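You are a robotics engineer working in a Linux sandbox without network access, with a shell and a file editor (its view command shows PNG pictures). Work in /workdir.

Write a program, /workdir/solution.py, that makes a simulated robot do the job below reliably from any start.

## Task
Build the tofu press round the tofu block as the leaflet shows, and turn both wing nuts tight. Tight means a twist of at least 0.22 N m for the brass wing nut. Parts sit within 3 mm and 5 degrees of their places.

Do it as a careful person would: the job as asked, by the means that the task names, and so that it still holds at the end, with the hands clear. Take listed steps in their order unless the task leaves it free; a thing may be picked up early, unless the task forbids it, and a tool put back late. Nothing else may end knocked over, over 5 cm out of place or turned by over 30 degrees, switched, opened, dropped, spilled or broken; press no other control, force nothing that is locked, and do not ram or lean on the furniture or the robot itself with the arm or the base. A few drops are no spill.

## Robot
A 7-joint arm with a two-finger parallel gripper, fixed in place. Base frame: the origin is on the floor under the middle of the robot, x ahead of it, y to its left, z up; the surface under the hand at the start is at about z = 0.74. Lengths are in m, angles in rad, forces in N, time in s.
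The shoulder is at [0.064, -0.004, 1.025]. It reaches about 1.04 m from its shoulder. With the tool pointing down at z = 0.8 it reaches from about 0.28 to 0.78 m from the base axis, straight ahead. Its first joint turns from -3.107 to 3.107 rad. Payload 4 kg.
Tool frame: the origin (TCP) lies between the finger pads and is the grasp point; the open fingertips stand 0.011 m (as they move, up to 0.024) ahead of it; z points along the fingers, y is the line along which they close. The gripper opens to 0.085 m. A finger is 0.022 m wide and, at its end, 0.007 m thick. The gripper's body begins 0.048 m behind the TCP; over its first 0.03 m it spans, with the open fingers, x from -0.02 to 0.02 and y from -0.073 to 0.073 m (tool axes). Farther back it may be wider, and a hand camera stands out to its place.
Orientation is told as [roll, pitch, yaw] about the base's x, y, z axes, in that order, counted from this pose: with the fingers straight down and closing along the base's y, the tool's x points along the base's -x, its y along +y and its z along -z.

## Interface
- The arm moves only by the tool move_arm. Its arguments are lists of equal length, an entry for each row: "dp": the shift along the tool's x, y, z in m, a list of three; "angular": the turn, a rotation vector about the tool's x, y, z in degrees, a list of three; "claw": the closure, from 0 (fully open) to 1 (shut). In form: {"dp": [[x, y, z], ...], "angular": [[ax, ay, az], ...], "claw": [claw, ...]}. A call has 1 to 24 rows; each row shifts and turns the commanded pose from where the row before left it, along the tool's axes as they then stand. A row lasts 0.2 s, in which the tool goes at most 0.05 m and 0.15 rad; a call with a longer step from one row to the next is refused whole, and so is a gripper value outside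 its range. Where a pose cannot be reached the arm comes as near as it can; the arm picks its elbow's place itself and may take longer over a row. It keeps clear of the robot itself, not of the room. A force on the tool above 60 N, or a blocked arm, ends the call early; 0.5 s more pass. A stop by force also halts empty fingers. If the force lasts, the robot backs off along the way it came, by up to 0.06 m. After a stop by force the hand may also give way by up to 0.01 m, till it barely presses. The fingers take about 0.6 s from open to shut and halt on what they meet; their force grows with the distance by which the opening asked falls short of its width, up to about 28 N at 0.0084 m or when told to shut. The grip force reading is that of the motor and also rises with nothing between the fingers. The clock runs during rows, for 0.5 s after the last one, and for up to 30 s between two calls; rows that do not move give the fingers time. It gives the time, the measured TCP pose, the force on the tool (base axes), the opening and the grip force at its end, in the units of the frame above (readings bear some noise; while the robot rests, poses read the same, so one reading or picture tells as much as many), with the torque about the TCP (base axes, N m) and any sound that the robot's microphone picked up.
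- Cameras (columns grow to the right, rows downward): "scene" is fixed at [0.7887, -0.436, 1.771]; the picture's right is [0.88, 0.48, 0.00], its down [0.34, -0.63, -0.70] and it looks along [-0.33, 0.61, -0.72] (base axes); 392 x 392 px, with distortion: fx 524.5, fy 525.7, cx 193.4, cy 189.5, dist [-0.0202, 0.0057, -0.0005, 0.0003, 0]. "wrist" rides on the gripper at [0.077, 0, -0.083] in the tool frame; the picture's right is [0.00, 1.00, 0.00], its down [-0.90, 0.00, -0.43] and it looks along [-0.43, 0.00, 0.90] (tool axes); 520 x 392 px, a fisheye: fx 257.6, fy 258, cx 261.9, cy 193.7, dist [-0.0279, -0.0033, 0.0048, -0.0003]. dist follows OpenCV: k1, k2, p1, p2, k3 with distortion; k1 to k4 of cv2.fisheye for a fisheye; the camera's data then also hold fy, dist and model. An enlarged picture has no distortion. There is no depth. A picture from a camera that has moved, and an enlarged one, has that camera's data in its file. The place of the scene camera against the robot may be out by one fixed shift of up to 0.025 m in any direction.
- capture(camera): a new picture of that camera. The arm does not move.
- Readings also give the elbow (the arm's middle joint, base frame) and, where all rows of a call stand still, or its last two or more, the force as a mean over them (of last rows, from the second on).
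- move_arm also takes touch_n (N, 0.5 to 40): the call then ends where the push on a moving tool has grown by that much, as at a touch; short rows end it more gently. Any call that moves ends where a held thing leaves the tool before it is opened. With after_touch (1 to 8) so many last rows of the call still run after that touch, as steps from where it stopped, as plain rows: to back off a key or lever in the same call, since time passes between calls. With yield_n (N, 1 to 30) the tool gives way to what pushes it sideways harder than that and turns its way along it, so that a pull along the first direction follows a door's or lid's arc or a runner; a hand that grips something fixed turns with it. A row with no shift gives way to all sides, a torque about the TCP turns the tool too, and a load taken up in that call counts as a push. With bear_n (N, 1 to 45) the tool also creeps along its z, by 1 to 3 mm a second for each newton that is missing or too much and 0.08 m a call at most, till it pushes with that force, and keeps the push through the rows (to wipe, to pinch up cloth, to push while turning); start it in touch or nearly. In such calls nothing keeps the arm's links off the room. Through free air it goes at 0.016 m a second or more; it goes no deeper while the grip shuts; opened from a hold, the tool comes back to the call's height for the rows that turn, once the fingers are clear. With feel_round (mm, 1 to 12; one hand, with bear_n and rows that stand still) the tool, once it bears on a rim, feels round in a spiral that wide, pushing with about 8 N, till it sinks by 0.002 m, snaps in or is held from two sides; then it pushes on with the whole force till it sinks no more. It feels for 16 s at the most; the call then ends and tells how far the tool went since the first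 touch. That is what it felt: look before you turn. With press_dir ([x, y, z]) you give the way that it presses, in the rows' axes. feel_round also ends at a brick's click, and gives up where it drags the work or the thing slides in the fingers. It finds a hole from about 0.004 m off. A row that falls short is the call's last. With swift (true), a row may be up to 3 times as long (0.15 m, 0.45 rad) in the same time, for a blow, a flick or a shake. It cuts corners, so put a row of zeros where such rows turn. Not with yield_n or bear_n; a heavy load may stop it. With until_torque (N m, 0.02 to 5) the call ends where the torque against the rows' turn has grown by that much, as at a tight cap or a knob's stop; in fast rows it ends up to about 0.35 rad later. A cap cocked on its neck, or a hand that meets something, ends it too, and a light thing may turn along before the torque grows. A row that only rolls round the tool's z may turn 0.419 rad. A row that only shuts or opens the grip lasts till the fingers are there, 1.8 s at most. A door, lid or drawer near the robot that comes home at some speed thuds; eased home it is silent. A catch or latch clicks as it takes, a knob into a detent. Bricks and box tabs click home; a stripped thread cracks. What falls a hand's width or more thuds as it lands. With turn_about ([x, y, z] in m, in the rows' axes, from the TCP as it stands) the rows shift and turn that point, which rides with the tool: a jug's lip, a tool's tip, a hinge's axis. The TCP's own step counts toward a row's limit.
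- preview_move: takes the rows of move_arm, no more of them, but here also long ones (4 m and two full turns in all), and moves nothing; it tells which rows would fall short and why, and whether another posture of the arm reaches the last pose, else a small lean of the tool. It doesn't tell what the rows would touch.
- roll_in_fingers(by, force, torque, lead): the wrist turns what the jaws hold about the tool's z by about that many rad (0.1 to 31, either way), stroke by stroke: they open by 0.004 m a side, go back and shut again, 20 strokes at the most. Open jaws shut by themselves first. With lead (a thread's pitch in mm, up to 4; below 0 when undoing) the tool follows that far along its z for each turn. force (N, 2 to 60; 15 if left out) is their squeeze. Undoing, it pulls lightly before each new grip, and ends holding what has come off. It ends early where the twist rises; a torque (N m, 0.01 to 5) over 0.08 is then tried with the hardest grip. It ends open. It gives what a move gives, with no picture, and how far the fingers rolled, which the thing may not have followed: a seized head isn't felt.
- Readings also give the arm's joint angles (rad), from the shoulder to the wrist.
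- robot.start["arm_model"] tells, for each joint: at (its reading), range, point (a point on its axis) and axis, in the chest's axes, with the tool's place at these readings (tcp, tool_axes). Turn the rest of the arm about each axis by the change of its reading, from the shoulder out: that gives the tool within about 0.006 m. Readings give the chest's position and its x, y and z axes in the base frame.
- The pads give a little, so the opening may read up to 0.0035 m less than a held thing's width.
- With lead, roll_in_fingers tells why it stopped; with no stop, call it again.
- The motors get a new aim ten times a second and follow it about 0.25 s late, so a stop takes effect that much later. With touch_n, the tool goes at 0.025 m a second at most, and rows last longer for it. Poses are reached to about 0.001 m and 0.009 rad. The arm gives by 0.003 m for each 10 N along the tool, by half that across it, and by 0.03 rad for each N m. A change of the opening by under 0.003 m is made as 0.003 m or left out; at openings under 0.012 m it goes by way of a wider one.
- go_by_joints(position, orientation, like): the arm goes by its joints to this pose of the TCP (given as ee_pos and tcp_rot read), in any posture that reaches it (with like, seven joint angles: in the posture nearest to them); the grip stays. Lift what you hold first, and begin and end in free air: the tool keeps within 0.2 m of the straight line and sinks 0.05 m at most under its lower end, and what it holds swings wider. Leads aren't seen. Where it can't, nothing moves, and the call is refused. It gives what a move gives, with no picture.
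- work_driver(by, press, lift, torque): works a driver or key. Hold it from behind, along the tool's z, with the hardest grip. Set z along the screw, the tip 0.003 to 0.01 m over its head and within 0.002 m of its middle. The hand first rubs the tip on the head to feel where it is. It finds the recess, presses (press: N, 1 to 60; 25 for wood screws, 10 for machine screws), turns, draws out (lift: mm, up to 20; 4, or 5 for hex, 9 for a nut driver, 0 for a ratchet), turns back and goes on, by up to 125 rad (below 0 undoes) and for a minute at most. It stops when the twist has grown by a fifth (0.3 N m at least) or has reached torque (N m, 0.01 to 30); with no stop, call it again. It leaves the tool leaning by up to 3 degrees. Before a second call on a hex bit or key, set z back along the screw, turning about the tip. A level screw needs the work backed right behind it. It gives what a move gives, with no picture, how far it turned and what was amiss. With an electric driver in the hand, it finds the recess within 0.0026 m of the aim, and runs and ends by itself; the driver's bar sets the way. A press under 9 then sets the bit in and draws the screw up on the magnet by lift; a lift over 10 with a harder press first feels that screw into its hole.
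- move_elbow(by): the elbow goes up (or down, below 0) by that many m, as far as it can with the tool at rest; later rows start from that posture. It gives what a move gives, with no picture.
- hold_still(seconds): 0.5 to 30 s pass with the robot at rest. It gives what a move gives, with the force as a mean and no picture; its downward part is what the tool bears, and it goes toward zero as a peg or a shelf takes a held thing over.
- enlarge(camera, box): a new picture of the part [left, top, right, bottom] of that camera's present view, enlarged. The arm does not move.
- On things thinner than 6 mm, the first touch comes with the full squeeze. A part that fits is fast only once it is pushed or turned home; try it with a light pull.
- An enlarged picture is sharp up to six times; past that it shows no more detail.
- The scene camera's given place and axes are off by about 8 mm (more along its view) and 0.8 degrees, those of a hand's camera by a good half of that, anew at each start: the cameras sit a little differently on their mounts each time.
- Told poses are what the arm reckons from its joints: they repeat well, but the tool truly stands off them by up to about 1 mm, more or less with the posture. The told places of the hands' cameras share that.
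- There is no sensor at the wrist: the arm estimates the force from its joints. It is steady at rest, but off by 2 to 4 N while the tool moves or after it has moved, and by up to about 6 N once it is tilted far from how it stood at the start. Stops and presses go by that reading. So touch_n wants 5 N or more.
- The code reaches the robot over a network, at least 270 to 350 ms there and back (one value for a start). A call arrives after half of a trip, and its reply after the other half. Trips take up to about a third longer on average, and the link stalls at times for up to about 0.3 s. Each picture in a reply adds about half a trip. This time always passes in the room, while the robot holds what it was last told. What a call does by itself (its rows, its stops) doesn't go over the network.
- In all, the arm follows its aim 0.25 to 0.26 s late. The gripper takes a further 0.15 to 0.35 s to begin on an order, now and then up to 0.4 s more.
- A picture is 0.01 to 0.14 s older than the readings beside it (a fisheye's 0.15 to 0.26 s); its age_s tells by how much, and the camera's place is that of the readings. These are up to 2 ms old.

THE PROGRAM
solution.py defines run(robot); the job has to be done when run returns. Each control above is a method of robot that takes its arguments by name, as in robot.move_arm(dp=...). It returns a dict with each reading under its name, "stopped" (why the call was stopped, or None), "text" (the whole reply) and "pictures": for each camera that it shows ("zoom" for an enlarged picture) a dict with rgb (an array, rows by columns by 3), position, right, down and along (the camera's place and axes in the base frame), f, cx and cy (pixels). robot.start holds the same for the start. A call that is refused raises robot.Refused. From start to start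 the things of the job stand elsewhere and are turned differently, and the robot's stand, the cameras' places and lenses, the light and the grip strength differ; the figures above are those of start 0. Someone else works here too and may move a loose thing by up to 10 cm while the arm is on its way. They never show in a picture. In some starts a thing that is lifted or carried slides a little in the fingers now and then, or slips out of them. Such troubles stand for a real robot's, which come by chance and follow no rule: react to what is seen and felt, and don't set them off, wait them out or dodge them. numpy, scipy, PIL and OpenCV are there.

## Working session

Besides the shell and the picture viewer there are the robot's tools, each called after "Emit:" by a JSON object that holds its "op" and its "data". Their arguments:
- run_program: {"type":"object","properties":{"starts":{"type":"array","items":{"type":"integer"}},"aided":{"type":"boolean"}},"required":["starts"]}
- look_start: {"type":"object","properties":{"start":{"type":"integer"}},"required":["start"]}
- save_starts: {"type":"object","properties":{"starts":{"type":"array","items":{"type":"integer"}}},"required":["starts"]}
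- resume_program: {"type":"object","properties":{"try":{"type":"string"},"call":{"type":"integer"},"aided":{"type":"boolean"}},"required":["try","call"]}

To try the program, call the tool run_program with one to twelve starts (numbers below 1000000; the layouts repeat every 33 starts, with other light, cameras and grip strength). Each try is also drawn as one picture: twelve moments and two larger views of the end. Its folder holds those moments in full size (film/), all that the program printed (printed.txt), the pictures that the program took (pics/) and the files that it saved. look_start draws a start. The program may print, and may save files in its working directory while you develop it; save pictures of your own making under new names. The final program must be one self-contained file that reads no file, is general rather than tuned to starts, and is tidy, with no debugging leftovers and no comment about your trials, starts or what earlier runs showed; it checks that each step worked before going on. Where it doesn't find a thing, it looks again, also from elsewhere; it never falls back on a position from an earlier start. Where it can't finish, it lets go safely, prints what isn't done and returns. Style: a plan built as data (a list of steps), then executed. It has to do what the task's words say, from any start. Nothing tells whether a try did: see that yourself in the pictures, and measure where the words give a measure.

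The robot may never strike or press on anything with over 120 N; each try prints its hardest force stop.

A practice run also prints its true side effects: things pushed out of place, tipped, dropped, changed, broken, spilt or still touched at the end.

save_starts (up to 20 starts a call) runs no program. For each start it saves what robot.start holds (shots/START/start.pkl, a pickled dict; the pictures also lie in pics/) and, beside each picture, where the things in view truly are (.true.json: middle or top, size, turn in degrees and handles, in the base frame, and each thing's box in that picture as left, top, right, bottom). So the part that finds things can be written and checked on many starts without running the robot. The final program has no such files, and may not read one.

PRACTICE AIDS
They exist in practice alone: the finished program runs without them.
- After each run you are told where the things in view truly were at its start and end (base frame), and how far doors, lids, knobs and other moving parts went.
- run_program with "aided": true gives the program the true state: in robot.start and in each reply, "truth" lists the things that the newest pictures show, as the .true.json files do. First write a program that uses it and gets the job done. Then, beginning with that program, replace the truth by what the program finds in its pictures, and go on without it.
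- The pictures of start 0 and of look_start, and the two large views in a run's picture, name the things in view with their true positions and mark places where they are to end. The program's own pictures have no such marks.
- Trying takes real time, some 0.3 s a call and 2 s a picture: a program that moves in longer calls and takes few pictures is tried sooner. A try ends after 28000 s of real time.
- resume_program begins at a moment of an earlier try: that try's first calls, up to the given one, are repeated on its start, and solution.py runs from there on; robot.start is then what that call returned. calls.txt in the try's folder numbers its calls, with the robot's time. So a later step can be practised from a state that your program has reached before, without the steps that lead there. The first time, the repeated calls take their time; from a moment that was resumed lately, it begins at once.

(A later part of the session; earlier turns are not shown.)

```bash
cd /workdir; grep -v "cand\|sighting\|  confirm \|  bed \|  review\|  seated" runs/032_start6/note.txt | awk '/STEP fitting the first wing/{f=1} f' | cut -c1-190 | head -70
```

```text
STEP fitting the first wing nut 559
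 move wing nut False 9.45 9.0 [329.46, 325.88, 748.57, 65.48, -74.83, -74.77] [310.0, 350.0, 740.0, 0.0, 0.0, 180.0] [0.0, 16.23, 24.88, 100.84, -100.84, 41.77]
  measure #75 wing nut 0.98 [-0.7, 0.01, 0.88, 0.04, -0.02, -0.0]
  grip wing nut 46.0 None [-1.48, -2.06, 1.95]
  measure #76 wing nut 0.86 [0.28, 0.3, 0.45, 2.46, -0.04, -0.09]
TROUBLE the wing nut slipped out of the fingers 570
  found wing nut 1.55 [312.16, 455.69, 752.37, 8.56, 149.54, 94.45]
STEP fitting the first wing nut 595
 move wing nut False 17.33 9.0 [319.06, 88.46, 749.72, 62.74, 78.64, 78.61] [470.39, -464.0, 749.0, 80.93, -46.72, -46.72] [0.0, 14.54, 10.65, 69.28, -69.28, 69.28]
  measure #78 wing nut 0.9 [0.44, -0.08, 1.32, 0.03, -1.73, -0.01]
  grip wing nut 46.0 None [-0.03, -1.71, 0.26]
  measure #79 wing nut 0.87 [0.46, -0.64, 0.6, 0.12, -0.08, -0.04]
  measure #80 wing nut 0.86 [0.19, -0.12, -0.06, 0.63, -0.56, -0.96]
  measure #81 wing nut 0.98 [-0.04, 0.27, 0.12, 0.1, 0.03, 0.02]
  measure #82 wing nut 0.83 [-2.6, -0.03, 0.1, -0.0, 5.64, 0.03]
 move wing nut False 8.35 9.0 [469.01, -461.8, 748.97, 82.55, -42.41, -42.38] [460.0, -470.0, 740.0, 0.0, 0.0, 30.0] [0.0, 16.23, 24.88, 100.84, -100.84, 41.77]
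  measure #83 wing nut 0.46 [0.67, -0.07, 1.35, 0.0, -7.51, -0.01]
TROUBLE the wing nut is not where it was 624
STEP fitting the first wing nut 644
 move wing nut False 8.34 9.0 [469.66, -462.29, 748.63, 81.5, -45.23, -45.19] [460.0, -470.0, 740.0, 0.0, 0.0, 30.0] [0.0, 16.23, 24.88, 100.84, -100.84, 41.77]
  measure #85 wing nut 0.46 [-0.37, -0.05, 0.92, -0.02, -2.95, -0.02]
TROUBLE the wing nut is not where it was 651
STEP fitting the first wing nut 671
 move wing nut False 8.34 9.0 [469.4, -462.12, 748.67, 81.33, -45.66, -45.62] [460.0, -470.0, 740.0, 0.0, 0.0, 30.0] [0.0, 16.23, 24.88, 100.84, -100.84, 41.77]
  measure #87 wing nut 0.48 [-0.01, -0.02, 1.0, -0.01, -1.93, -0.01]
TROUBLE the wing nut is not where it was 678
  found wing nut 1.48 [469.62, -462.25, 748.35, 72.44, -55.65, -35.07]
STEP fitting the first wing nut 698
 move wing nut False 17.42 9.0 [312.17, 455.69, 752.37, 8.54, 149.56, 94.47] [304.0, 269.61, 749.0, 29.58, 110.4, 110.4] [0.0, 16.8, 6.08, 58.11, -58.11, 75.73]
  measure #89 wing nut 0.89 [-0.71, -0.01, -0.13, -0.01, -1.17, -0.01]
  grip wing nut 46.0 None [-1.87, -1.74, 1.1]
  measure #90 wing nut 0.83 [0.15, 0.72, 0.38, 0.68, -0.05, -0.02]
  measure #91 wing nut 0.86 [0.31, -0.47, -0.08, -0.09, -0.01, 0.01]
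  measure #92 wing nut 0.84 [0.06, 0.23, 0.05, 0.09, -0.01, 0.0]
  measure #93 wing nut 0.81 [1.31, -1.51, -1.18, 0.42, -1.4, -10.66]
 move wing nut False 21.84 9.0 [302.28, 269.24, 747.49, 19.9, 108.58, 102.51] [310.0, 268.0, 749.0, 0.0, 127.28, 127.28] [0.0, 20.8, 18.22, 80.18, -80.18, 61.52]
  measure #94 wing nut 0.83 [-0.14, 0.02, -0.3, 0.01, -0.89, -0.04]
  grip wing nut 46.4 None [0.56, 0.82, 0.94]
  measure #95 wing nut 0.9 [0.29, 1.6, 2.25, 1.36, -0.52, -6.22]
  measure #96 wing nut 0.88 [-0.02, 0.27, 0.31, 0.02, 0.02, -0.04]
  measure #97 wing nut 0.86 [0.01, -0.26, -0.27, 0.04, 0.22, -0.04]
  measure #98 wing nut 0.77 [-3.65, -0.87, -1.78, 0.66, 1.4, 12.8]
 move wing nut False 26.25 9.0 [469.62, -462.25, 748.35, 72.44, -55.65, -35.07] [470.39, -464.0, 749.0, 80.93, -46.72, -46.72] [0.0, 17.54, 10.65, 69.28, 69.28, -69.28]
  measure #99 wing nut 0.99 [0.25, -0.03, -0.79, 0.04, 0.25, -0.0]
  grip wing nut 46.4 None [-0.49, -0.07, 0.95]
  measure #100 wing nut 0.99 [-0.3, 0.07, -1.31, 0.41, -0.68, 8.84]
  measure #101 wing nut 1.0 [0.0, 0.02, -0.01, -0.02, -0.01, -0.01]
  measure #102 wing nut 1.0 [0.01, 0.04, -0.03, 0.03, -0.01, -0.02]
  measure #103 wing nut 0.86 [-1.0, -0.6, 1.64, -0.04, 0.07, 13.53]
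 move wing nut False 26.24 9.0 [468.48, -463.96, 748.4, 73.73, -55.02, -36.28] [470.39, -464.0, 749.0, 80.93, -46.72, -46.72] [0.0, 17.54, 10.65, 69.28, 69.28, -69.28]
  measure #104 wing nut 1.0 [0.03, 0.01, -0.01, 0.02, 0.06, 0.04]
  grip wing nut 46.4 None [-1.14, -1.13, 0.9]
  measure #105 wing nut 1.0 [-0.64, 0.07, -1.51, 0.65, 0.3, 9.34]
  measure #106 wing nut 1.0 [-0.01, 0.09, -0.07, -0.15, -0.04, 0.03]
  measure #107 wing nut 1.0 [0.0, -0.05, 0.03, 0.16, 0.0, -0.02]
  measure #108 wing nut 0.88 [-1.0, -0.95, 1.2, 0.09, 0.38, 13.29]
 move wing nut False 26.24 9.0 [468.85, -463.74, 748.05, 74.06, -54.71, -36.19] [470.39, -464.0, 749.0, 80.93, -46.72, -46.72] [0.0, 17.54, 10.65, 69.28, 69.28, -69.28]
  measure #109 wing nut 0.99 [-0.28, 0.04, 0.4, 0.02, 0.26, 0.05]
  grip wing nut 46.0 None [-0.02, -2.2, 0.11]
  measure #110 wing nut 1.0 [-0.59, 0.34, -1.64, 0.09, -0.2, 10.37]
  measure #111 wing nut 1.0 [0.02, 0.08, -0.05, 0.03, -0.01, -0.0]
  measure #112 wing nut 1.0 [0.02, 0.08, -0.07, -0.02, -0.01, -0.01]
  measure #113 wing nut 0.88 [-0.45, -0.79, 1.22, 0.03, -0.12, 13.28]
 move wing nut False 26.24 9.0 [469.11, -464.22, 748.21, 73.86, -55.05, -36.59] [470.39, -464.0, 749.0, 80.93, -46.72, -46.72] [0.0, 17.54, 10.65, 69.28, 69.28, -69.28]
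  measure #114 wing nut 1.0 [0.17, 0.02, 0.28, 0.02, 0.18, 0.05]
  grip wing nut 46.4 None [-0.2, -1.35, -0.4]
  measure #115 wing nut 1.0 [-0.61, 0.36, -1.17, 0.24, 0.27, 10.16]
TROUBLE the wing nut slipped out of the fingers 805
  found wing nut 1.55 [546.27, -468.0, 752.6, -62.94, 116.68, -72.34]
STEP fitting the first wing nut 827
```

```bash
cd /workdir && wc -l src/*.py dev/*.py && cat src/a_geom.py src/a_kinds.py
```

```text
   280 src/a_geom.py
   147 src/a_kinds.py
   246 src/b_vision.py
   297 src/c_find.py
   133 src/d_arm.py
   275 src/e_bench.py
   178 src/f_plan.py
   245 src/g_hands.py
    97 src/h_nuts.py
   125 src/i_job.py
    55 dev/aid.py
    55 dev/base.py
    46 dev/data.py
    29 dev/dbg.py
    25 dev/harness.py
    13 dev/held.py
    17 dev/m2.py
    69 dev/meas.py
    11 dev/mos.py
    12 dev/r1.py
    10 dev/r2.py
    21 dev/replay.py
    11 dev/sheet.py
    18 dev/snap.py
    24 dev/t1.py
     7 dev/t10.py
     9 dev/t11.py
    33 dev/t12.py
    20 dev/t13.py
    29 dev/t14.py
    12 dev/t15.py
    11 dev/t2.py
    22 dev/t20.py
    14 dev/t21.py
    14 dev/t22.py
    19 dev/t23.py
    71 dev/t3.py
    20 dev/t4.py
    38 dev/t5.py
     8 dev/t6.py
    21 dev/t7.py
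    14 dev/t8.py
    12 dev/t9.py
     8 dev/tab.py
    40 dev/x1.py
    11 dev/x2.py
    23 dev/x3.py
    18 dev/x4.py
    10 dev/x5.py
    30 dev/x6.py
    14 dev/x7.py
    24 dev/x8.py
  2991 total
"""Builds the tofu press as its leaflet shows and turns both wing nuts tight.

Parts are found by colour, then measured by fitting the edges of their shapes to the hand
camera's pictures. The job is the list PLAN at the end of this file; each step is checked.
"""
import collections
import functools
import itertools
from dataclasses import dataclass

import cv2
import numpy as np
from scipy import ndimage
from scipy.optimize import least_squares
from scipy.spatial import ConvexHull
from scipy.spatial.distance import cdist
from scipy.spatial.transform import Rotation

MM = 1e-3
DEG = np.pi / 180
TABLE_Z = 0.74
WIDEST = 0.0853
UP = np.array([0.0, 0.0, 1.0])


class Trouble(Exception):
    """Something did not go as it should; the step may be tried again."""


# ---------------------------------------------------------------- poses

def pose(shift=(0, 0, 0), turn=(0, 0, 0)):
    """A 4x4 pose from a shift and a rotation vector."""
    T = np.eye(4)
    T[:3, :3] = Rotation.from_rotvec(turn).as_matrix()
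    T[:3, 3] = shift
    return T


def shift(x=0.0, y=0.0, z=0.0):
    return pose((x, y, z))


def turn(x=0.0, y=0.0, z=0.0):
    return pose(turn=(x, y, z))


def inv(T):
    out = np.eye(4)
    out[:3, :3] = T[:3, :3].T
    out[:3, 3] = -T[:3, :3].T @ T[:3, 3]
    return out


def apply(T, points):
    return np.asarray(points, float) @ T[:3, :3].T + T[:3, 3]


def spread(poses, points):
    """The points at each of many poses."""
    return points @ poses[:, :3, :3].transpose(0, 2, 1) + poses[:, None, :3, 3]


def twist(T):
    """Shift and rotation vector of a pose, as six numbers."""
    return np.r_[T[:3, 3], Rotation.from_matrix(T[:3, :3]).as_rotvec()]


def norm(v):
    return np.linalg.norm(v, axis=-1)


def unit(v):
    return v / (norm(v)[..., None] + 1e-12)


def wrap(angle):
    return (angle + np.pi) % (2 * np.pi) - np.pi


def heading(T):
    return np.arctan2(T[1, 0], T[0, 0])


def on_table(x, y, yaw):
    return pose((x, y, TABLE_Z), (0, 0, yaw))


def lifted(T, height):
    return shift(z=height) @ T


SAME = np.eye(4)
DOWN = turn(y=np.pi)
HALF_TURN = turn(z=np.pi)


# ---------------------------------------------------------------- shapes

class Prism:
    """A convex outline drawn out along one axis; a round one shows no edges along its side."""

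    def __init__(self, outline, low, high, axis=2, smooth=False):
        outline = np.array(outline, float) * MM
        across = np.eye(3)[[k for k in range(3) if k != axis]]
        along = np.eye(3)[axis]
        ring = outline @ across
        following = np.roll(ring, -1, axis=0)
        sides = unit(np.cross(following - ring, along))
        sides *= np.sign(((ring - ring.mean(0)) * sides).sum(1))[:, None]
        low, high = along * low * MM, along * high * MM
        self.normals = np.vstack([sides, along, -along])
        self.offsets = np.r_[(sides * ring).sum(1), high @ along, -low @ along]
        self.corners = np.vstack([ring + low, ring + high])
        self.edges = []
        for i in range(len(ring)):
            self.edges += [(ring[i] + high, following[i] + high, sides[i], along, False),
                           (ring[i] + low, following[i] + low, sides[i], -along, False),
                           (ring[i] + low, ring[i] + high, sides[i], sides[i - 1], smooth)]

    def distance(self, points):
        """A lower bound of the distance from the surface, below zero inside."""
        return (points @ self.normals.T - self.offsets).max(-1)

    def hides(self, eye, points, grown=0.0):
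        room = self.offsets + grown - self.normals @ eye
        rate = (points - eye) @ self.normals.T
        reach = room / np.where(abs(rate) < 1e-12, 1e-12, rate)
        enter = np.where(rate < 0, reach, 0).max(1)
        leave = np.where(rate >= 0, reach, 1).min(1)
        return np.maximum(enter, 0) < np.minimum(leave, 1)

    def tops(self, T, spots, grown):
        """The height of its top over each spot when it stands at T; zero beside it."""
        normals = self.normals @ T[:3, :3].T
        room = self.offsets + grown + normals @ T[:3, 3] - spots @ normals[:, :2].T
        heights = room / np.where(abs(normals[:, 2]) < 1e-9, 1e-9, normals[:, 2])
        upward = normals[:, 2] > -1e-9
        top = heights[..., upward].min(-1)
        return np.where(top > heights[..., ~upward].max(-1), top, 0)

    def skin(self, spacing):
        """Points spread over its surface."""
        low, high = self.corners.min(0), self.corners.max(0)
        axes = [np.linspace(a, b, int((b - a) / spacing) + 2) for a, b in zip(low, high)]
        grid = np.stack(np.meshgrid(*axes), -1).reshape(-1, 3)
        edges = [np.linspace(a, b, int(norm(b - a) / spacing) + 2) for a, b, *_ in self.edges]
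        return np.vstack([grid[abs(self.distance(grid) + 0.2 * spacing) < 0.21 * spacing]] + edges)


def box(x0, x1, y0, y1, z0, z1):
    return Prism([(x0, y0), (x1, y0), (x1, y1), (x0, y1)], z0, z1)


def circle(x, y, radius, count=32):
    angles = np.arange(count) * 2 * np.pi / count
    return np.c_[x + radius * np.cos(angles), y + radius * np.sin(angles)]


def rod(x, radius, z0, z1):
    return Prism(circle(x, 0, radius), z0, z1, smooth=True)


class Shape:
    """A union of prisms, given in mm, with points sampled along its outer edges.

    The origin is in the middle of the underside. `holes` are (x, radius, z) of the rims of bores,
    `lines` are the x of lines across the top, and `bevel` is the radius of the rounded edges.
    """

    def __init__(self, prisms, holes=(), lines=(), spacing=3.0, bevel=0.5):
        self.prisms, self.spacing, self.bevel = prisms, spacing * MM, bevel * MM
        corners = np.vstack([p.corners for p in prisms])
        self.low, self.high = corners.min(0), corners.max(0)
        self.middle, self.size = (self.low + self.high) / 2, self.high - self.low
        self.corners = np.array(list(itertools.product(*zip(self.low, self.high))))
        rows = self._samples([edge for p in prisms for edge in p.edges])
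        points, first, second = rows[:, :3], rows[:, 6:9], rows[:, 9:12]
        outer = np.ones(len(rows), bool)
        for probe in (first - second, second - first, first + second):
            outer &= self.distance(points + 0.1 * MM * unit(probe)) > 0
        rims = [(np.r_[x * MM, self.low[1], self.high[2]], np.r_[x * MM, self.high[1:]], UP, UP, False) for x in lines]
        for x, radius, z in holes:
            ring = np.c_[circle(x, 0, radius, 16), np.full(16, z)] * MM
            face = np.array([0, 0, np.sign(z * MM - self.high[2] / 4)])
            rims += [(a, b, face, unit(ring.mean(0) - (a + b) / 2), False)
                     for a, b in zip(ring, np.roll(ring, -1, axis=0))]
        rows = np.vstack([rows[outer]] + ([self._samples(rims)] if rims else []))
        self.points, self.tangents, self.first, self.second = np.split(rows[:, :12], 4, axis=1)
        self.smooth, self.lengths = rows[:, 12] > 0, rows[:, 13]

    def _samples(self, edges):
        rows = []
        for a, b, first, second, smooth in edges:
            length = norm(b - a)
            count = max(1, round(length / self.spacing))
            for t in (np.arange(count) + 0.5) / count:
                rows.append(np.r_[a + t * (b - a), (b - a) / length, first, second, smooth, length / count])
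        return np.array(rows)

    def distance(self, points):
        return np.min([p.distance(points) for p in self.prisms], axis=0)

    def hides(self, eye, points, grown=0.0):
        return np.any([p.hides(eye, points, grown) for p in self.prisms], axis=0)


def mirrored(make):
    return [make(-1), make(1)]


def tofu_block(width):
    return Shape([box(-44, 44, -width / 2, width / 2, 0, 40)], bevel=2.0)


def notched_board(half, notch, solid, prongs):
    """A board with two notches 13 mm wide; `solid` and `prongs` are spans of height."""
    return Shape([box(-half, half, -6, 6, *solid), box(6.5 - notch, notch - 6.5, -6, 6, *prongs)]
                 + mirrored(lambda s: box(s * (notch + 6.5), s * half, -6, 6, *prongs)))


BED_TOP, GROOVE_FLOOR, RECESS_FLOOR, SHOULDER, STUD_TOP, STUD_X = 22, 14, 18, 104, 130.5, 88
WING = [(8, 2.8), (15.7, 6.3), (23, 14.3), (23, 23), (15, 24), (8, 13)]

BED = Shape(
    [box(-105, 105, -62, 62, 0, GROOVE_FLOOR), box(-46.5, 46.5, -26.5, 26.5, GROOVE_FLOOR, RECESS_FLOOR)]
    + mirrored(lambda s: box(-105, 105, s * 42.5, s * 62, GROOVE_FLOOR, BED_TOP))
    + mirrored(lambda s: box(s * 72.5, s * 105, -42.5, 42.5, GROOVE_FLOOR, BED_TOP))
    + mirrored(lambda s: box(s * 46.5, s * 72.5, -29.5, 29.5, GROOVE_FLOOR, BED_TOP))
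    + mirrored(lambda s: box(-46.5, 46.5, s * 26.5, s * 29.5, GROOVE_FLOOR, BED_TOP))
    + mirrored(lambda s: rod(s * STUD_X, 7.3, BED_TOP, SHOULDER))
    + mirrored(lambda s: rod(s * STUD_X, 4, SHOULDER, STUD_TOP - 0.6)), bevel=0.8)
DRAIN = Shape([box(-45.5, 45.5, -25.5, 25.5, 0, 14)], bevel=1.2,
              lines=[x + side for x in np.linspace(-34, 34, 6) for side in (-1.6, 1.6)])
TOFU = tofu_block(52)
LONG = notched_board(72, 54, (0, 38), (38, 68))
SHORT = notched_board(54, 36, (30, 60), (0, 30))
LID = Shape([box(-46.5, 46.5, -28.5, 28.5, 0, 8), box(-61, 61, -11, 11, 8, 30)])
BAR = Shape([box(-104, 104, -14, 14, 0, 14)], holes=[(s * STUD_X, 4.5, z) for s in (-1, 1) for z in (0, 14)])
NUT = Shape([rod(0, 9, 0, 12.5)] + mirrored(lambda s: Prism([(s * x, z) for x, z in WING], -2.5, 2.5, axis=1)),
            holes=[(0, 4.3, 0), (0, 4.3, 12.5)], spacing=1.5)
DISH = Shape([box(-69, 69, -49, 49, 0, 5)] + mirrored(lambda s: box(-68, 68, s * 49, s * 55, 5, 11))
             + mirrored(lambda s: box(s * 69, s * 75, -48, 48, 5, 11)), bevel=2.0)
RACK = Shape([box(-65, 65, -94, 94, 0, 6)]
             + [box(-65, 65, y + s * 6.5, y + s * 13, 6, 18) for y in (-75, -25, 25, 75) for s in (-1, 1)])
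LEAFLET = Shape([Prism([(-97, 0), (97, 0), (97, 265)], -210, 210, axis=0)], spacing=8.0)


def fingertip(opening):
    """How far the fingertips stand ahead of the TCP."""
    return np.sqrt(0.0571 ** 2 - (opening / 2 - 0.005) ** 2) * 0.94 - 0.0294


class Hand:
    """The fingers, their links, the gripper's body and its cameras, in the tool frame."""

    def __init__(self, opening):
        y, z = opening / 2 / MM, fingertip(opening) / MM
        pad = [(y, z), (y + 7.5, z), (y + 13, z - 14), (y + 14, z - 44), (y, z - 38)]
        link = [(y + 1, z - 38), (y + 28, z - 43), (y + 34, z - 51), (57 + y / 3, -66), (57, -90), (6, -90)]
        self.fingers = (mirrored(lambda s: Prism([(s * a, b) for a, b in pad], -11, 11, axis=0))
                        + mirrored(lambda s: Prism([(s * a, b) for a, b in link], -16, 16, axis=0))
                        + [box(-20, 20, -40, 40, -110, -54)])
        self.prisms = self.fingers + [box(56, 104, -20, 20, -119, -74), box(26, 95, -53, 53, -180, -125),
                                      box(-66, -31, -22, 22, -139, -76), box(-44, 44, -44, 44, -330, -100)]
        self.corners = np.vstack([p.corners for p in self.prisms])
        points = np.vstack([p.skin((5 if k < 2 else 10) * MM) for k, p in enumerate(self.prisms)])
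        self.points = points[self.distance(points) > -3 * MM]

    def distance(self, points):
        return np.min([p.distance(points) for p in self.prisms], axis=0)


@functools.lru_cache(maxsize=None)
def hand_of_width(millimetres):
    return Hand(millimetres * MM)


def hand(opening):
    return hand_of_width(round(min(opening, WIDEST) / MM))


# ---------------------------------------------------------------- the parts and how they can be held

@dataclass(frozen=True, eq=False)
class Grip:
    """The tool's pose on a part, the part's width there, and how ill that grip suits it."""
    tool: np.ndarray
    width: float
    cost: float = 0.0

    def askew(self, angle):
        """The tool's pose if it is tipped sideways about the pads, so that the part must tip to meet them."""
        pads = shift(z=fingertip(self.width) - 5 * MM)
        return self.tool @ pads @ turn(x=angle) @ inv(pads)


def grips_from_above(width, tips, offset=0, lean=0, axes=SAME, cost=0.0):
    """Both grips with the fingertips `tips` mm over the underside, moved and leant towards the camera."""
    return [Grip(side @ axes @ shift(-offset * MM, 0, tips * MM) @ turn(y=-lean * DEG) @ DOWN
                 @ shift(z=-fingertip(width * MM)), width * MM, cost) for side in (SAME, HALF_TURN)]


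def grips_all_round(shape, low, high, axis):
    """Grips on two opposite faces of a box (mm) in a shape, from every side, with enough of the pads on them."""
    middle, half = np.add(high, low) / 2, np.subtract(high, low) / 2
    width, flat = 2 * half[axis] * MM, [k for k in range(3) if k != axis]
    axes = (turn(z=np.pi / 2), SAME, turn(x=np.pi / 2))[axis]
    pad = np.array(list(itertools.product(np.arange(-10.5, 11), [0], np.arange(-34.5, 0))))
    centre, needed, grips = shape.middle / MM - middle, min(60, 2 * np.prod(half[flat])), []
    for angle, side in itertools.product(np.arange(0, 360, 15) * DEG, (SAME, HALF_TURN)):
        frame = axes @ turn(y=angle) @ side
        ahead, short = np.sign(frame[:3, 2] + 1e-6), 2 + 11 * abs(frame[:3, 0])
        deepest = ahead * centre + shape.size / 2 / MM - short
        depths = [np.unique(np.minimum([7 - h, h + 6, h - short[k], *(d for d in range(-32, 33, 16) if abs(d) < h)],
                                       deepest[k]).round()) if k != axis else [0] for k, h in enumerate(half)]
        for tips in ahead * list(itertools.product(*depths)):
            points = (apply(frame, pad) + tips)[:, flat]
            touching = points[(abs(points) < half[flat]).all(1)]
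            if len(touching) >= needed:
                cost = 3 * needed / len(touching) + norm(touching.mean(0) - centre[flat]) / 25
                grips.append(Grip(shift(*(middle + tips) * MM) @ frame @ shift(z=-fingertip(width)), width, cost))
    return grips


class GripSet:
    def __init__(self, grips):
        self.all = grips
        self.tools, self.costs = np.array([g.tool for g in grips]), np.array([g.cost for g in grips])
        self.corners = np.array([hand(g.width).corners for g in grips])


@dataclass(frozen=True, eq=False)
class Kind:
    """A sort of thing: `grips` serve to fit it, `pinches` (boxes and axes) to move or turn it over."""
    name: str
    shape: Shape
    material: str
    count: int = 1
    grips: tuple = ()
    pinches: tuple = ()
    rests: tuple = (SAME,)
    reversible: bool = False
    squeeze: float = np.inf
    stand: "Kind" = None

    def fitting(self):
        return GripSet(self.grips)

    def handling(self):
        grips = [g for pinch in self.pinches for g in grips_all_round(self.shape, *pinch)]
        return GripSet(self.grips + [g for g in grips if hand(g.width + 3 * MM).distance(
            apply(inv(g.tool), self.shape.points)).min() > 0])

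    def resting(self, rest, x, y, yaw):
        """The pose with its middle over x, y, lying on the table in that way."""
        T = turn(z=yaw) @ rest @ pose(-self.shape.middle)
        return shift(x, y, TABLE_Z - apply(T, self.shape.points)[:, 2].min()) @ T


ON_FACE, ON_END, OVER = turn(x=np.pi / 2), turn(y=np.pi / 2), turn(x=np.pi)
QUARTER_TURN = turn(z=np.pi / 2)

ANY_SIDE = (SAME, ON_END, ON_FACE, OVER)

PRESS_BED = Kind("press bed", BED, "steel")
BOARD_RACK = Kind("rack", RACK, "dark wood")
TOFU_DISH = Kind("dish", DISH, "blue")
LEAFLET_STAND = Kind("leaflet", LEAFLET, "white")
DRAIN_BOARD = Kind("drain board", DRAIN, "red wood", 1, grips_from_above(52, 5, 18, -15),
                   [((-45, -26, 0), (45, 26, 14), 1), ((-45, -26, 0), (45, 26, 14), 2)], ANY_SIDE)
TOFU_BLOCK = Kind("tofu", TOFU, "white", 1, grips_from_above(52, 7),
                  [((-44, -26, 0), (44, 26, 40), 1), ((-44, -26, 0), (44, 26, 40), 2)], ANY_SIDE[:3],
                  reversible=True, squeeze=5 * MM, stand=TOFU_DISH)
LONG_BOARD = Kind("long board", LONG, "pale wood", 2, grips_from_above(12, 53, 9),
                  [((-47, -6, 0), (47, 6, 68), 1), ((-47, -6, 0), (47, 6, 68), 2)], ANY_SIDE, stand=BOARD_RACK)
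SHORT_BOARD = Kind("short board", SHORT, "pale wood", 2,
                   grips_from_above(12, 44, 15, 12) + grips_from_above(12, 44, -15, -12, cost=0.7),
                   [((-54, -6, 30), (54, 6, 60), 1), ((-29, -6, 0), (29, 6, 60), 1), ((-29, -6, 0), (29, 6, 60), 2)],
                   ANY_SIDE, stand=BOARD_RACK)
PRESS_LID = Kind("lid", LID, "pale wood", 1, grips_from_above(22, 12),
                 [((-61, -11, 8), (61, 11, 30), 1), ((-46, -28.5, 0), (46, 28.5, 8), 1), ((-46, -11, 0), (46, 11, 30), 2)],
                 (SAME, ON_END, OVER))
CROSS_BAR = Kind("cross bar", BAR, "dark wood", 1, grips_from_above(28, 3),
                 [((-80, -14, 0), (80, 14, 14), 1), ((-80, -14, 0), (80, 14, 14), 2)], (SAME, ON_FACE), reversible=True)
WING_NUT = Kind("wing nut", NUT, "brass", 2,
                [grip for lean in (0, -13, -22) for grip in grips_from_above(46, 10, 0, lean, QUARTER_TURN, abs(lean) / 15)],
                [((-23, -2.5, 14.3), (23, 2.5, 23), 0)], (ON_FACE, SAME, OVER))
SCENE = (PRESS_BED, LEAFLET_STAND, TOFU_BLOCK, DRAIN_BOARD, CROSS_BAR, PRESS_LID, LONG_BOARD, SHORT_BOARD,
         WING_NUT, BOARD_RACK, TOFU_DISH)


@dataclass(frozen=True, eq=False)
class Seat:
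    """A part's place in the bed's frame; it starts to go in `entry` above that, one end first if `snug`."""
    name: str
    kind: Kind
    place: np.ndarray
    entry: float
    snug: bool = False

    @property
    def places(self):
        return [self.place @ turn(z=angle * DEG) for angle in range(0, 360, 30 if self.kind is WING_NUT else 180)]

    @property
    def slack(self):
        return sigmas(2, 2, 7, 8, 8, 180) if self.kind is WING_NUT else sigmas(2.2, 2.2, 2.2, 3.5, 3.5, 3.5)


def misfit(shape, actual, wanted):
    """How far the middle of a shape is from where it should be, and how far it is turned."""
    return twist(inv(wanted @ pose(shape.middle)) @ actual @ pose(shape.middle))


class Thing:
    """One thing. Its pose is None while unknown, and in the tool frame while it is held."""

    def __init__(self, kind, place=None):
        self.kind, self.name, self.shape, self.pose = kind, kind.name, kind.shape, place
        self.held, self.seat, self.tight = False, None, False

    @property
    def middle(self):
        return apply(self.pose, self.shape.middle)
```

```bash
cd /workdir && cat src/b_vision.py src/d_arm.py
```

```text
# ---------------------------------------------------------------- pictures and edge fitting

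BLOOM, CREASE = 0.5, 0.5
WIDE_REACH = (3, 2, 1.2, 0.8, 0.6, 0.5)


class Camera:
    """The hand camera: its lens, where it is said to sit, and the error found in that."""

    def __init__(self, picture, tool):
        self.lens = picture
        self.mount = inv(tool) @ told_pose(picture)
        self.error = np.eye(4)

    def at(self, tool):
        return tool @ self.mount @ self.error


def told_pose(picture):
    T = np.eye(4)
    axes = np.array([picture["right"], picture["down"], picture["along"]], float).T
    T[:3, :3] = Rotation.from_matrix(axes).as_matrix()
    T[:3, 3] = picture["position"]
    return T


def to_pixels(lens, points):
    """Pixels of points given in the camera's frame."""
    x, y, z = np.moveaxis(points, -1, 0)
    if lens.get("model") == "fisheye":
        radius = np.hypot(x, y) + 1e-12
        angle = np.minimum(np.arctan2(radius, z), 1.5)
        scale = angle * np.polyval(np.r_[lens["dist"][::-1], 1], angle ** 2) / radius
    else:
        scale = 1 / np.maximum(z, 1e-4)
    return np.stack([lens["f"] * x * scale + lens["cx"], lens.get("fy", lens["f"]) * y * scale + lens["cy"]], -1)


def in_picture(lens, pixels, margin):
    height, width = lens["rgb"].shape[:2]
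    inside = ((pixels >= margin) & (pixels <= np.array([width, height]) - 1 - margin)).all(-1)
    if lens.get("model") == "fisheye":
        inside &= norm(pixels - [lens["cx"], lens["cy"]]) < 0.5 * width - margin
    return inside


class View:
    """One picture of the hand camera, with the pose and the opening of the hand."""

    def __init__(self, picture, camera, opening):
        self.lens, self.camera = picture, camera
        self.tool = told_pose(picture) @ inv(camera.mount)
        self.hand = hand(opening).fingers
        self.rgb = cv2.GaussianBlur(picture["rgb"].astype(np.float32), (0, 0), 0.6)
        self.tone = 40 * np.log(self.rgb + 40)

    @property
    def eye(self):
        return self.camera.at(self.tool)

    def world(self, thing):
        return self.tool @ thing.pose if thing.held else thing.pose

    def pixels(self, points):
        return to_pixels(self.lens, apply(inv(self.eye), points))

    def sample(self, image, pixels):
        flat = pixels.reshape(len(pixels), -1, 2).astype(np.float32)
        values = cv2.remap(image, flat[..., 0], flat[..., 1], cv2.INTER_LINEAR, borderMode=cv2.BORDER_REPLICATE)
        return values.reshape(pixels.shape[:-1] + image.shape[2:])

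    def sees(self, points, things=(), margin=4):
        """Which points are in the picture and hidden neither by the hand nor by the things."""
        eye = self.eye[:3, 3]
        seen = in_picture(self.lens, self.pixels(points), margin)
        solids = [(self.tool, prism, 1.5 * MM) for prism in self.hand]
        solids += [(self.world(t), t.shape, 0.0) for t in things if t.pose is not None]
        for T, solid, grown in solids:
            back = inv(T)
            seen[seen] = ~solid.hides(apply(back, eye), apply(back, points[seen]), grown)
        return seen


class Edges:
    """The visible edge points of a thing in a view, and the contrast across each of them."""
    STEP = 0.5

    def __init__(self, view, thing, things, reach):
        shape, T, eye = thing.shape, view.world(thing), view.eye
        sight = unit(apply(inv(T), eye[:3, 3]) - shape.points)
        a, b = (shape.first * sight).sum(1), (shape.second * sight).sum(1)
        outline = a * b < 0
        corner = unit(shape.first + shape.second)
        grazing = unit(np.cross(shape.tangents, sight))
        grazing *= np.sign((grazing * corner).sum(1))[:, None]
        bevel = np.where(shape.smooth, 0, shape.bevel)[:, None]
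        local = shape.points + bevel * (np.where(outline[:, None], grazing, corner) - np.sqrt(2) * corner)
        keep = np.where(shape.smooth, outline, np.maximum(a, b) > 0.02)
        keep &= abs((shape.tangents * sight).sum(1)) < 0.97
        keep[keep] = view.sees(apply(T, shape.points[keep] + 0.15 * MM * corner[keep]), things)
        self.view, self.thing, self.count = view, thing, int(keep.sum())
        if not self.count:
            return
        local, self.outline, self.lengths = local[keep], outline[keep], shape.lengths[keep]
        points = apply(T, local)
        self.at = view.pixels(points)
        slope = np.stack([(view.pixels(points + 1e-5 * axis) - self.at) / 1e-5 for axis in np.eye(3)], -1)
        along = unit(np.einsum("nij,nj->ni", slope, shape.tangents[keep] @ T[:3, :3].T))
        self.across = np.c_[-along[:, 1], along[:, 0]]
        push = np.einsum("ni,nij->nj", self.across, slope)
        self.scale = norm(push)
        own, seen = push @ T[:3, :3], push @ eye[:3, :3]
        self.by_thing = np.c_[own, np.cross(local - shape.middle, own)]
        self.by_bloom = np.sign((own * grazing[keep]).sum(1)) * self.outline
        self.by_camera = -np.c_[seen, np.cross(apply(inv(eye), points), seen)]
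        span = int(np.clip(reach * np.median(self.scale), 3, 70) / self.STEP)
        self.offsets = np.arange(-span, span + 1) * self.STEP
        steps = np.arange(-span - 2, span + 3) * self.STEP
        width = np.clip(self.lengths * self.scale / 2, 1, 5)[:, None, None, None]
        grid = (self.at[:, None, None] + steps[None, :, None, None] * self.across[:, None, None]
                + np.linspace(-1, 1, 5)[None, None, :, None] * width * along[:, None, None])
        profile = view.sample(view.tone, grid).mean(2)
        self.contrast = norm(profile[:, 4:] - profile[:, :-4])

    def peaks(self, reach):
        """For each point the offset in pixels of the likeliest edge nearby, and its contrast."""
        c = self.contrast
        near = np.exp(-0.5 * (self.offsets[1:-1] / np.maximum(reach * self.scale, 1.5)[:, None] / 0.6) ** 2)
        crest = (c[:, 1:-1] >= c[:, :-2]) & (c[:, 1:-1] > c[:, 2:])
        rows, best = np.arange(len(c)), np.argmax(crest * np.sqrt(c[:, 1:-1]) * near, axis=1) + 1
        left, top, right = c[rows, best - 1], c[rows, best], c[rows, best + 1]
        fine = np.clip(0.5 * (left - right) / np.minimum(left - 2 * top + right, -1e-6), -0.5, 0.5)
        return self.offsets[best] + fine * self.STEP, top * crest[rows, best - 1]

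    def support(self, moves):
        """How much contrast lies under the edges after each of these small moves of the thing."""
        strength = self.contrast / (self.contrast + 6)
        strength = (strength - strength.mean(1, keepdims=True)) * self.lengths[:, None]
        index = np.rint((moves @ self.by_thing.T - self.offsets[0]) / self.STEP).astype(int)
        return strength[np.arange(self.count), np.clip(index, 0, len(self.offsets) - 1)].sum(1)


def nudge(thing, move):
    """Moves a thing by a small twist about its middle, in its own axes."""
    middle = pose(thing.shape.middle)
    thing.pose = thing.pose @ middle @ pose(move[:3], move[3:]) @ inv(middle)


def visible_edges(views, thing, things, reach):
    edges = [Edges(view, thing, things, reach) for view in views]
    return [e for e in edges if e.count]


def sweep(views, thing, things, directions):
    """Tries a grid of moves along the given twists (each at full range) and takes the best."""
    directions = np.array(directions, float)
    reach = norm(directions[:, :3]).max() + norm(directions[:, 3:]).max() * norm(thing.shape.size) / 3
    edges = visible_edges(views, thing, things, 1.3 * reach)
    if not edges:
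        return
    steps = np.linspace(-1, 1, 17)
    moves = np.array(list(itertools.product(steps, repeat=len(directions)))) @ directions
    for e in edges:
        blur = reach / 16 * np.median(e.scale) / e.STEP
        e.contrast = ndimage.maximum_filter1d(e.contrast, 2 * int(blur / 2) + 1, axis=1)
    nudge(thing, moves[np.argmax(sum(e.support(moves) for e in edges))])


def fit(views, free, things, camera_sigma=None, reaches=WIDE_REACH[1:]):
    """Refines poses so that the things' edges lie on those in the pictures.

    `free` maps each thing to how far it may be off, as six sigmas in its own axes. With
    `camera_sigma` the camera's error is refined too. Returns, for each thing, the share of its
    visible outline that was found and the length of that outline.
    """
    own = [np.r_[sigma, BLOOM] for sigma in free.values()]
    sigmas = np.concatenate(own + ([camera_sigma] if camera_sigma is not None else []))
    moved = np.zeros(len(sigmas))
    for reach in np.array(reaches) * MM:
        rows, misses, weights, noises, found = [], [], [], [], {}
        for k, thing in enumerate(free):
            hit = total = 0.0
            for e in visible_edges(views, thing, things, 1.5 * reach):
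                miss, contrast = e.peaks(reach)
                noise = np.hypot(0.3, 0.12 * MM * e.scale)
                row = np.zeros((e.count, len(sigmas)))
                row[:, 7 * k:7 * k + 7] = np.c_[e.by_thing, e.by_bloom]
                if camera_sigma is not None:
                    row[:, -6:] = e.by_camera
                miss = miss - e.by_bloom * moved[7 * k + 6]
                trust = contrast ** 2 / (contrast ** 2 + 16) * np.where(e.outline, 1, CREASE)
                rows.append(row)
                misses.append(miss)
                weights.append(trust * e.lengths / (15 * MM) / noise ** 2)
                noises.append(np.maximum(1.5 * noise, 0.3 * reach * e.scale))
                hit += e.lengths[e.outline & (contrast > 2) & (abs(miss) < 3 * noise)].sum()
                total += e.lengths[e.outline].sum()
            found[thing] = (hit / max(total, 1e-9), total)
        if not rows:
            break
        rows, misses, weights, noises = map(np.concatenate, (rows, misses, weights, noises))
        step = np.zeros(len(sigmas))
        for _ in range(8):
            w = weights / (1 + ((misses - rows @ step) / noises) ** 2) ** 2
            step = np.linalg.solve(rows.T @ (rows * w[:, None]) + np.diag(sigmas ** -2.0),
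                                   rows.T @ (w * misses) - moved / sigmas ** 2)
        moved += step
        for k, thing in enumerate(free):
            nudge(thing, step[7 * k:7 * k + 6])
        if camera_sigma is not None:
            views[0].camera.error = views[0].camera.error @ pose(step[-6:-3], step[-3:])
    fit.bloom = moved[6::7]
    return found


def sigmas(x, y, z, roll, pitch, yaw):
    """Six uncertainties, given in mm and degrees."""
    return np.r_[np.array([x, y, z]) * MM, np.array([roll, pitch, yaw]) * DEG]


def in_plane(normal, sliding, leaving, spinning, tipping):
    """Uncertainties (mm, degrees) of a thing that can slide and spin on a plane with this normal."""
    along = abs(normal) > 0.7
    return sigmas(*np.where(along, leaving, sliding), *np.where(along, spinning, tipping))


def track(views, thing, things, otherwise=None):
    """Follows a thing that may have slid on the table or between the pads; tells how well it fits.

    `otherwise` is another pose that it may have, with any small turn.
    """
    first, normal, second = thing.pose[:3, :3] if thing.held else thing.pose[[0, 2, 1], :3]
    before, sigma, zero = thing.pose, in_plane(normal, 4, 0.3, 5, 0.3), np.zeros(3)
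    results = [(fit(views, {thing: sigma}, things)[thing][0], thing.pose)]
    for distance, angle in ((6 * MM, 7 * DEG), (13 * MM, 14 * DEG)):
        thing.pose = before
        sweep(views, thing, things, [np.r_[first * distance, zero], np.r_[second * distance, zero],
                                     np.r_[zero, normal * angle]])
        results.append((fit(views, {thing: sigma}, things)[thing][0] - 4 * distance, thing.pose))
    thing.pose = before if otherwise is None else otherwise
    share = fit(views, {thing: sigmas(2, 2, 2, 5, 5, 5)}, things, reaches=WIDE_REACH)[thing][0]
    results.append((share - 0.12 * (otherwise is None), thing.pose))
    share, thing.pose = max(results, key=lambda result: result[0])
    return share


# ---------------------------------------------------------------- the arm

class Kinematics:
    """The arm with its elbow up, as two links and a ball wrist."""

    def __init__(self, start):
        model = start["arm_model"]
        points, axes = np.array(model["point"]), np.array(model["axis"])
        self.limits = np.array(model["range"])
        self.shoulder = np.array(start["chest position"]) + [*points[0, :2], points[1, 2]]
        self.upper = abs((points[3] - points[1]) @ axes[2])
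        self.fore = abs((points[5] - points[3]) @ axes[4])
        self.hand = abs((np.array(model["tcp"]) - points[5]) @ axes[6])
        self.near, self.far = self.span(self.limits[3, 1] - 0.06), self.span(0.25)

    def span(self, elbow):
        return np.sqrt(self.upper ** 2 + self.fore ** 2 + 2 * self.upper * self.fore * np.cos(elbow))

    def wrist(self, tool):
        return tool[..., :3, 3] - self.hand * tool[..., :3, 2] - self.shoulder

    def joints(self, tool):
        """The joint angles for one tool pose or many; they are NaN where it is out of reach."""
        wrist = self.wrist(tool)
        span = np.clip(norm(wrist), self.near, self.far)
        elbow = np.arccos((span ** 2 - self.upper ** 2 - self.fore ** 2) / (2 * self.upper * self.fore))
        swing = np.arctan2(wrist[..., 1], wrist[..., 0])
        lean = np.arctan2(norm(wrist[..., :2]), wrist[..., 2]) - np.arcsin(self.fore * np.sin(elbow) / span)
        side = np.stack([-np.sin(swing), np.cos(swing), 0 * swing], -1)
        along = np.stack([np.sin(lean + elbow) * np.cos(swing), np.sin(lean + elbow) * np.sin(swing),
                          np.cos(lean + elbow)], -1)
        R = np.stack([np.cross(side, along), side, along], -2) @ tool[..., :3, :3]
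        way = np.where(R[..., 0, 2] > -0.18 * abs(R[..., 1, 2]), 1, -1)
        q = np.stack([swing, lean, 0 * swing, elbow, -np.arctan2(way * R[..., 1, 2], way * R[..., 0, 2]),
                      way * np.arccos(np.clip(R[..., 2, 2], -1, 1)),
                      np.arctan2(way * R[..., 2, 1], way * R[..., 2, 0])], -1)
        free = ((q > self.limits[:, 0] + 0.05) & (q < self.limits[:, 1] - 0.05)).all(-1)
        free &= (abs(norm(wrist) - span) < 1e-6) & (abs(q[..., 6]) < self.limits[6, 1] - 0.15)
        return np.where(free[..., None], q, np.nan)

    def reaches(self, tool):
        return np.isfinite(self.joints(tool)[..., 0])

    def tool(self, q):
        elbow = pose(self.shoulder) @ turn(z=q[0]) @ turn(y=q[1]) @ shift(z=self.upper) @ turn(y=q[3])
        return (elbow @ shift(z=self.fore) @ turn(z=-q[4]) @ turn(y=q[5]) @ turn(z=np.pi - q[6])
                @ shift(z=self.hand))

    def within_reach(self, tool, radius=np.inf):
        """The pose, moved level towards or away from the shoulder as far as the arm needs."""
        wrist = self.wrist(tool)
        out = norm(wrist[..., :2])
        least, most = (np.sqrt(np.maximum(span ** 2 - wrist[..., 2] ** 2, 0.03)) for span in (self.near, self.far))
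        moved = tool.copy()
        moved[..., :2, 3] += unit(wrist[..., :2]) * (np.clip(np.minimum(out, radius), least, most) - out)[..., None]
        return moved

    def tipped(self, tool, pivot, angle):
        """The pose, tipped about a point so that the wrist comes nearer to the shoulder."""
        axis = unit(np.cross(pivot - self.shoulder, UP))
        return shift(*pivot) @ turn(*axis * angle) @ shift(*-pivot) @ tool


def between(a, b, count):
    """Poses on the straight way from a to b, without a itself."""
    move = twist(inv(a) @ b)
    return [a @ pose(move[:3] * t, move[3:] * t) for t in np.arange(1, count + 1) / count]


def row_count(a, b, step, angle):
    move = twist(inv(a) @ b)
    return max(1, int(np.ceil(max(norm(move[:3]) / step, norm(move[3:]) / angle))))


class Arm:
    """Moves and readings. Rows count from the commanded pose, `aim`, which the tool keeps near."""
    PLAY = np.r_[np.full(3, 0.5 * MM), np.full(3, 0.25 * DEG)]
    STILL = np.zeros(6)

    def __init__(self, robot):
        self.robot, self.kin, self.claw, self.dropped = robot, Kinematics(robot.start), 0.0, False
        self.read(robot.start)
        self.aim = self.tool

    def read(self, reply):
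        self.tool = pose(reply["ee_pos"], Rotation.from_euler("xyz", reply["tcp_rot"]).as_rotvec()) @ DOWN
        self.opening, self.angles = reply["opening"], np.array(reply["joint angles"])
        self.force = np.array(reply.get("mean force", reply["wrist_force"]))
        self.torque = np.array(reply["wrist_torque"])
        self.stopped = reply["stopped"]
        self.dropped |= "left the tool" in (self.stopped or "")

    def send(self, rows, **options):
        """Runs rows given as twists; False if they were stopped early."""
        for part in np.array_split(np.array(rows), -(-len(rows) // 24)):
            self.read(self.robot.move_arm(dp=part[:, :3].tolist(), angular=(part[:, 3:] / DEG).tolist(),
                                          claw=[self.claw] * len(part), **options))
            if self.stopped:
                self.aim = self.tool
                return False
            for row in part:
                self.aim = self.aim @ pose(row[:3], row[3:])
        if not options:
            ahead = np.clip(twist(inv(self.tool) @ self.aim), -self.PLAY, self.PLAY)
            self.aim = self.tool @ pose(ahead[:3], ahead[3:])
        return True

    def follow(self, poses, step=0.03, angle=7 * DEG, **options):
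        way = [self.aim]
        for goal in poses:
            way += between(way[-1], goal, row_count(way[-1], goal, step, angle))
        return self.send([twist(inv(a) @ b) for a, b in zip(way, way[1:])] + [self.STILL] * 2, **options)

    def rest(self, seconds=0.5):
        self.read(self.robot.hold_still(seconds=seconds))

    def grip(self, opening):
        self.claw = float(np.clip(1 - opening / WIDEST, 0, 1))
        self.send([self.STILL])
        self.dropped = False

    def take_posture(self, goal):
        """Goes to a pose in free air by the joints, ending with the elbow up."""
        try:
            self.read(self.robot.go_by_joints(
                position=goal[:3, 3].tolist(), like=self.kin.joints(goal).tolist(),
                orientation=Rotation.from_matrix((goal @ DOWN)[:3, :3]).as_euler("xyz").tolist()))
        except self.robot.Refused:
            return False
        self.aim = self.tool if self.stopped else goal
        return True
```

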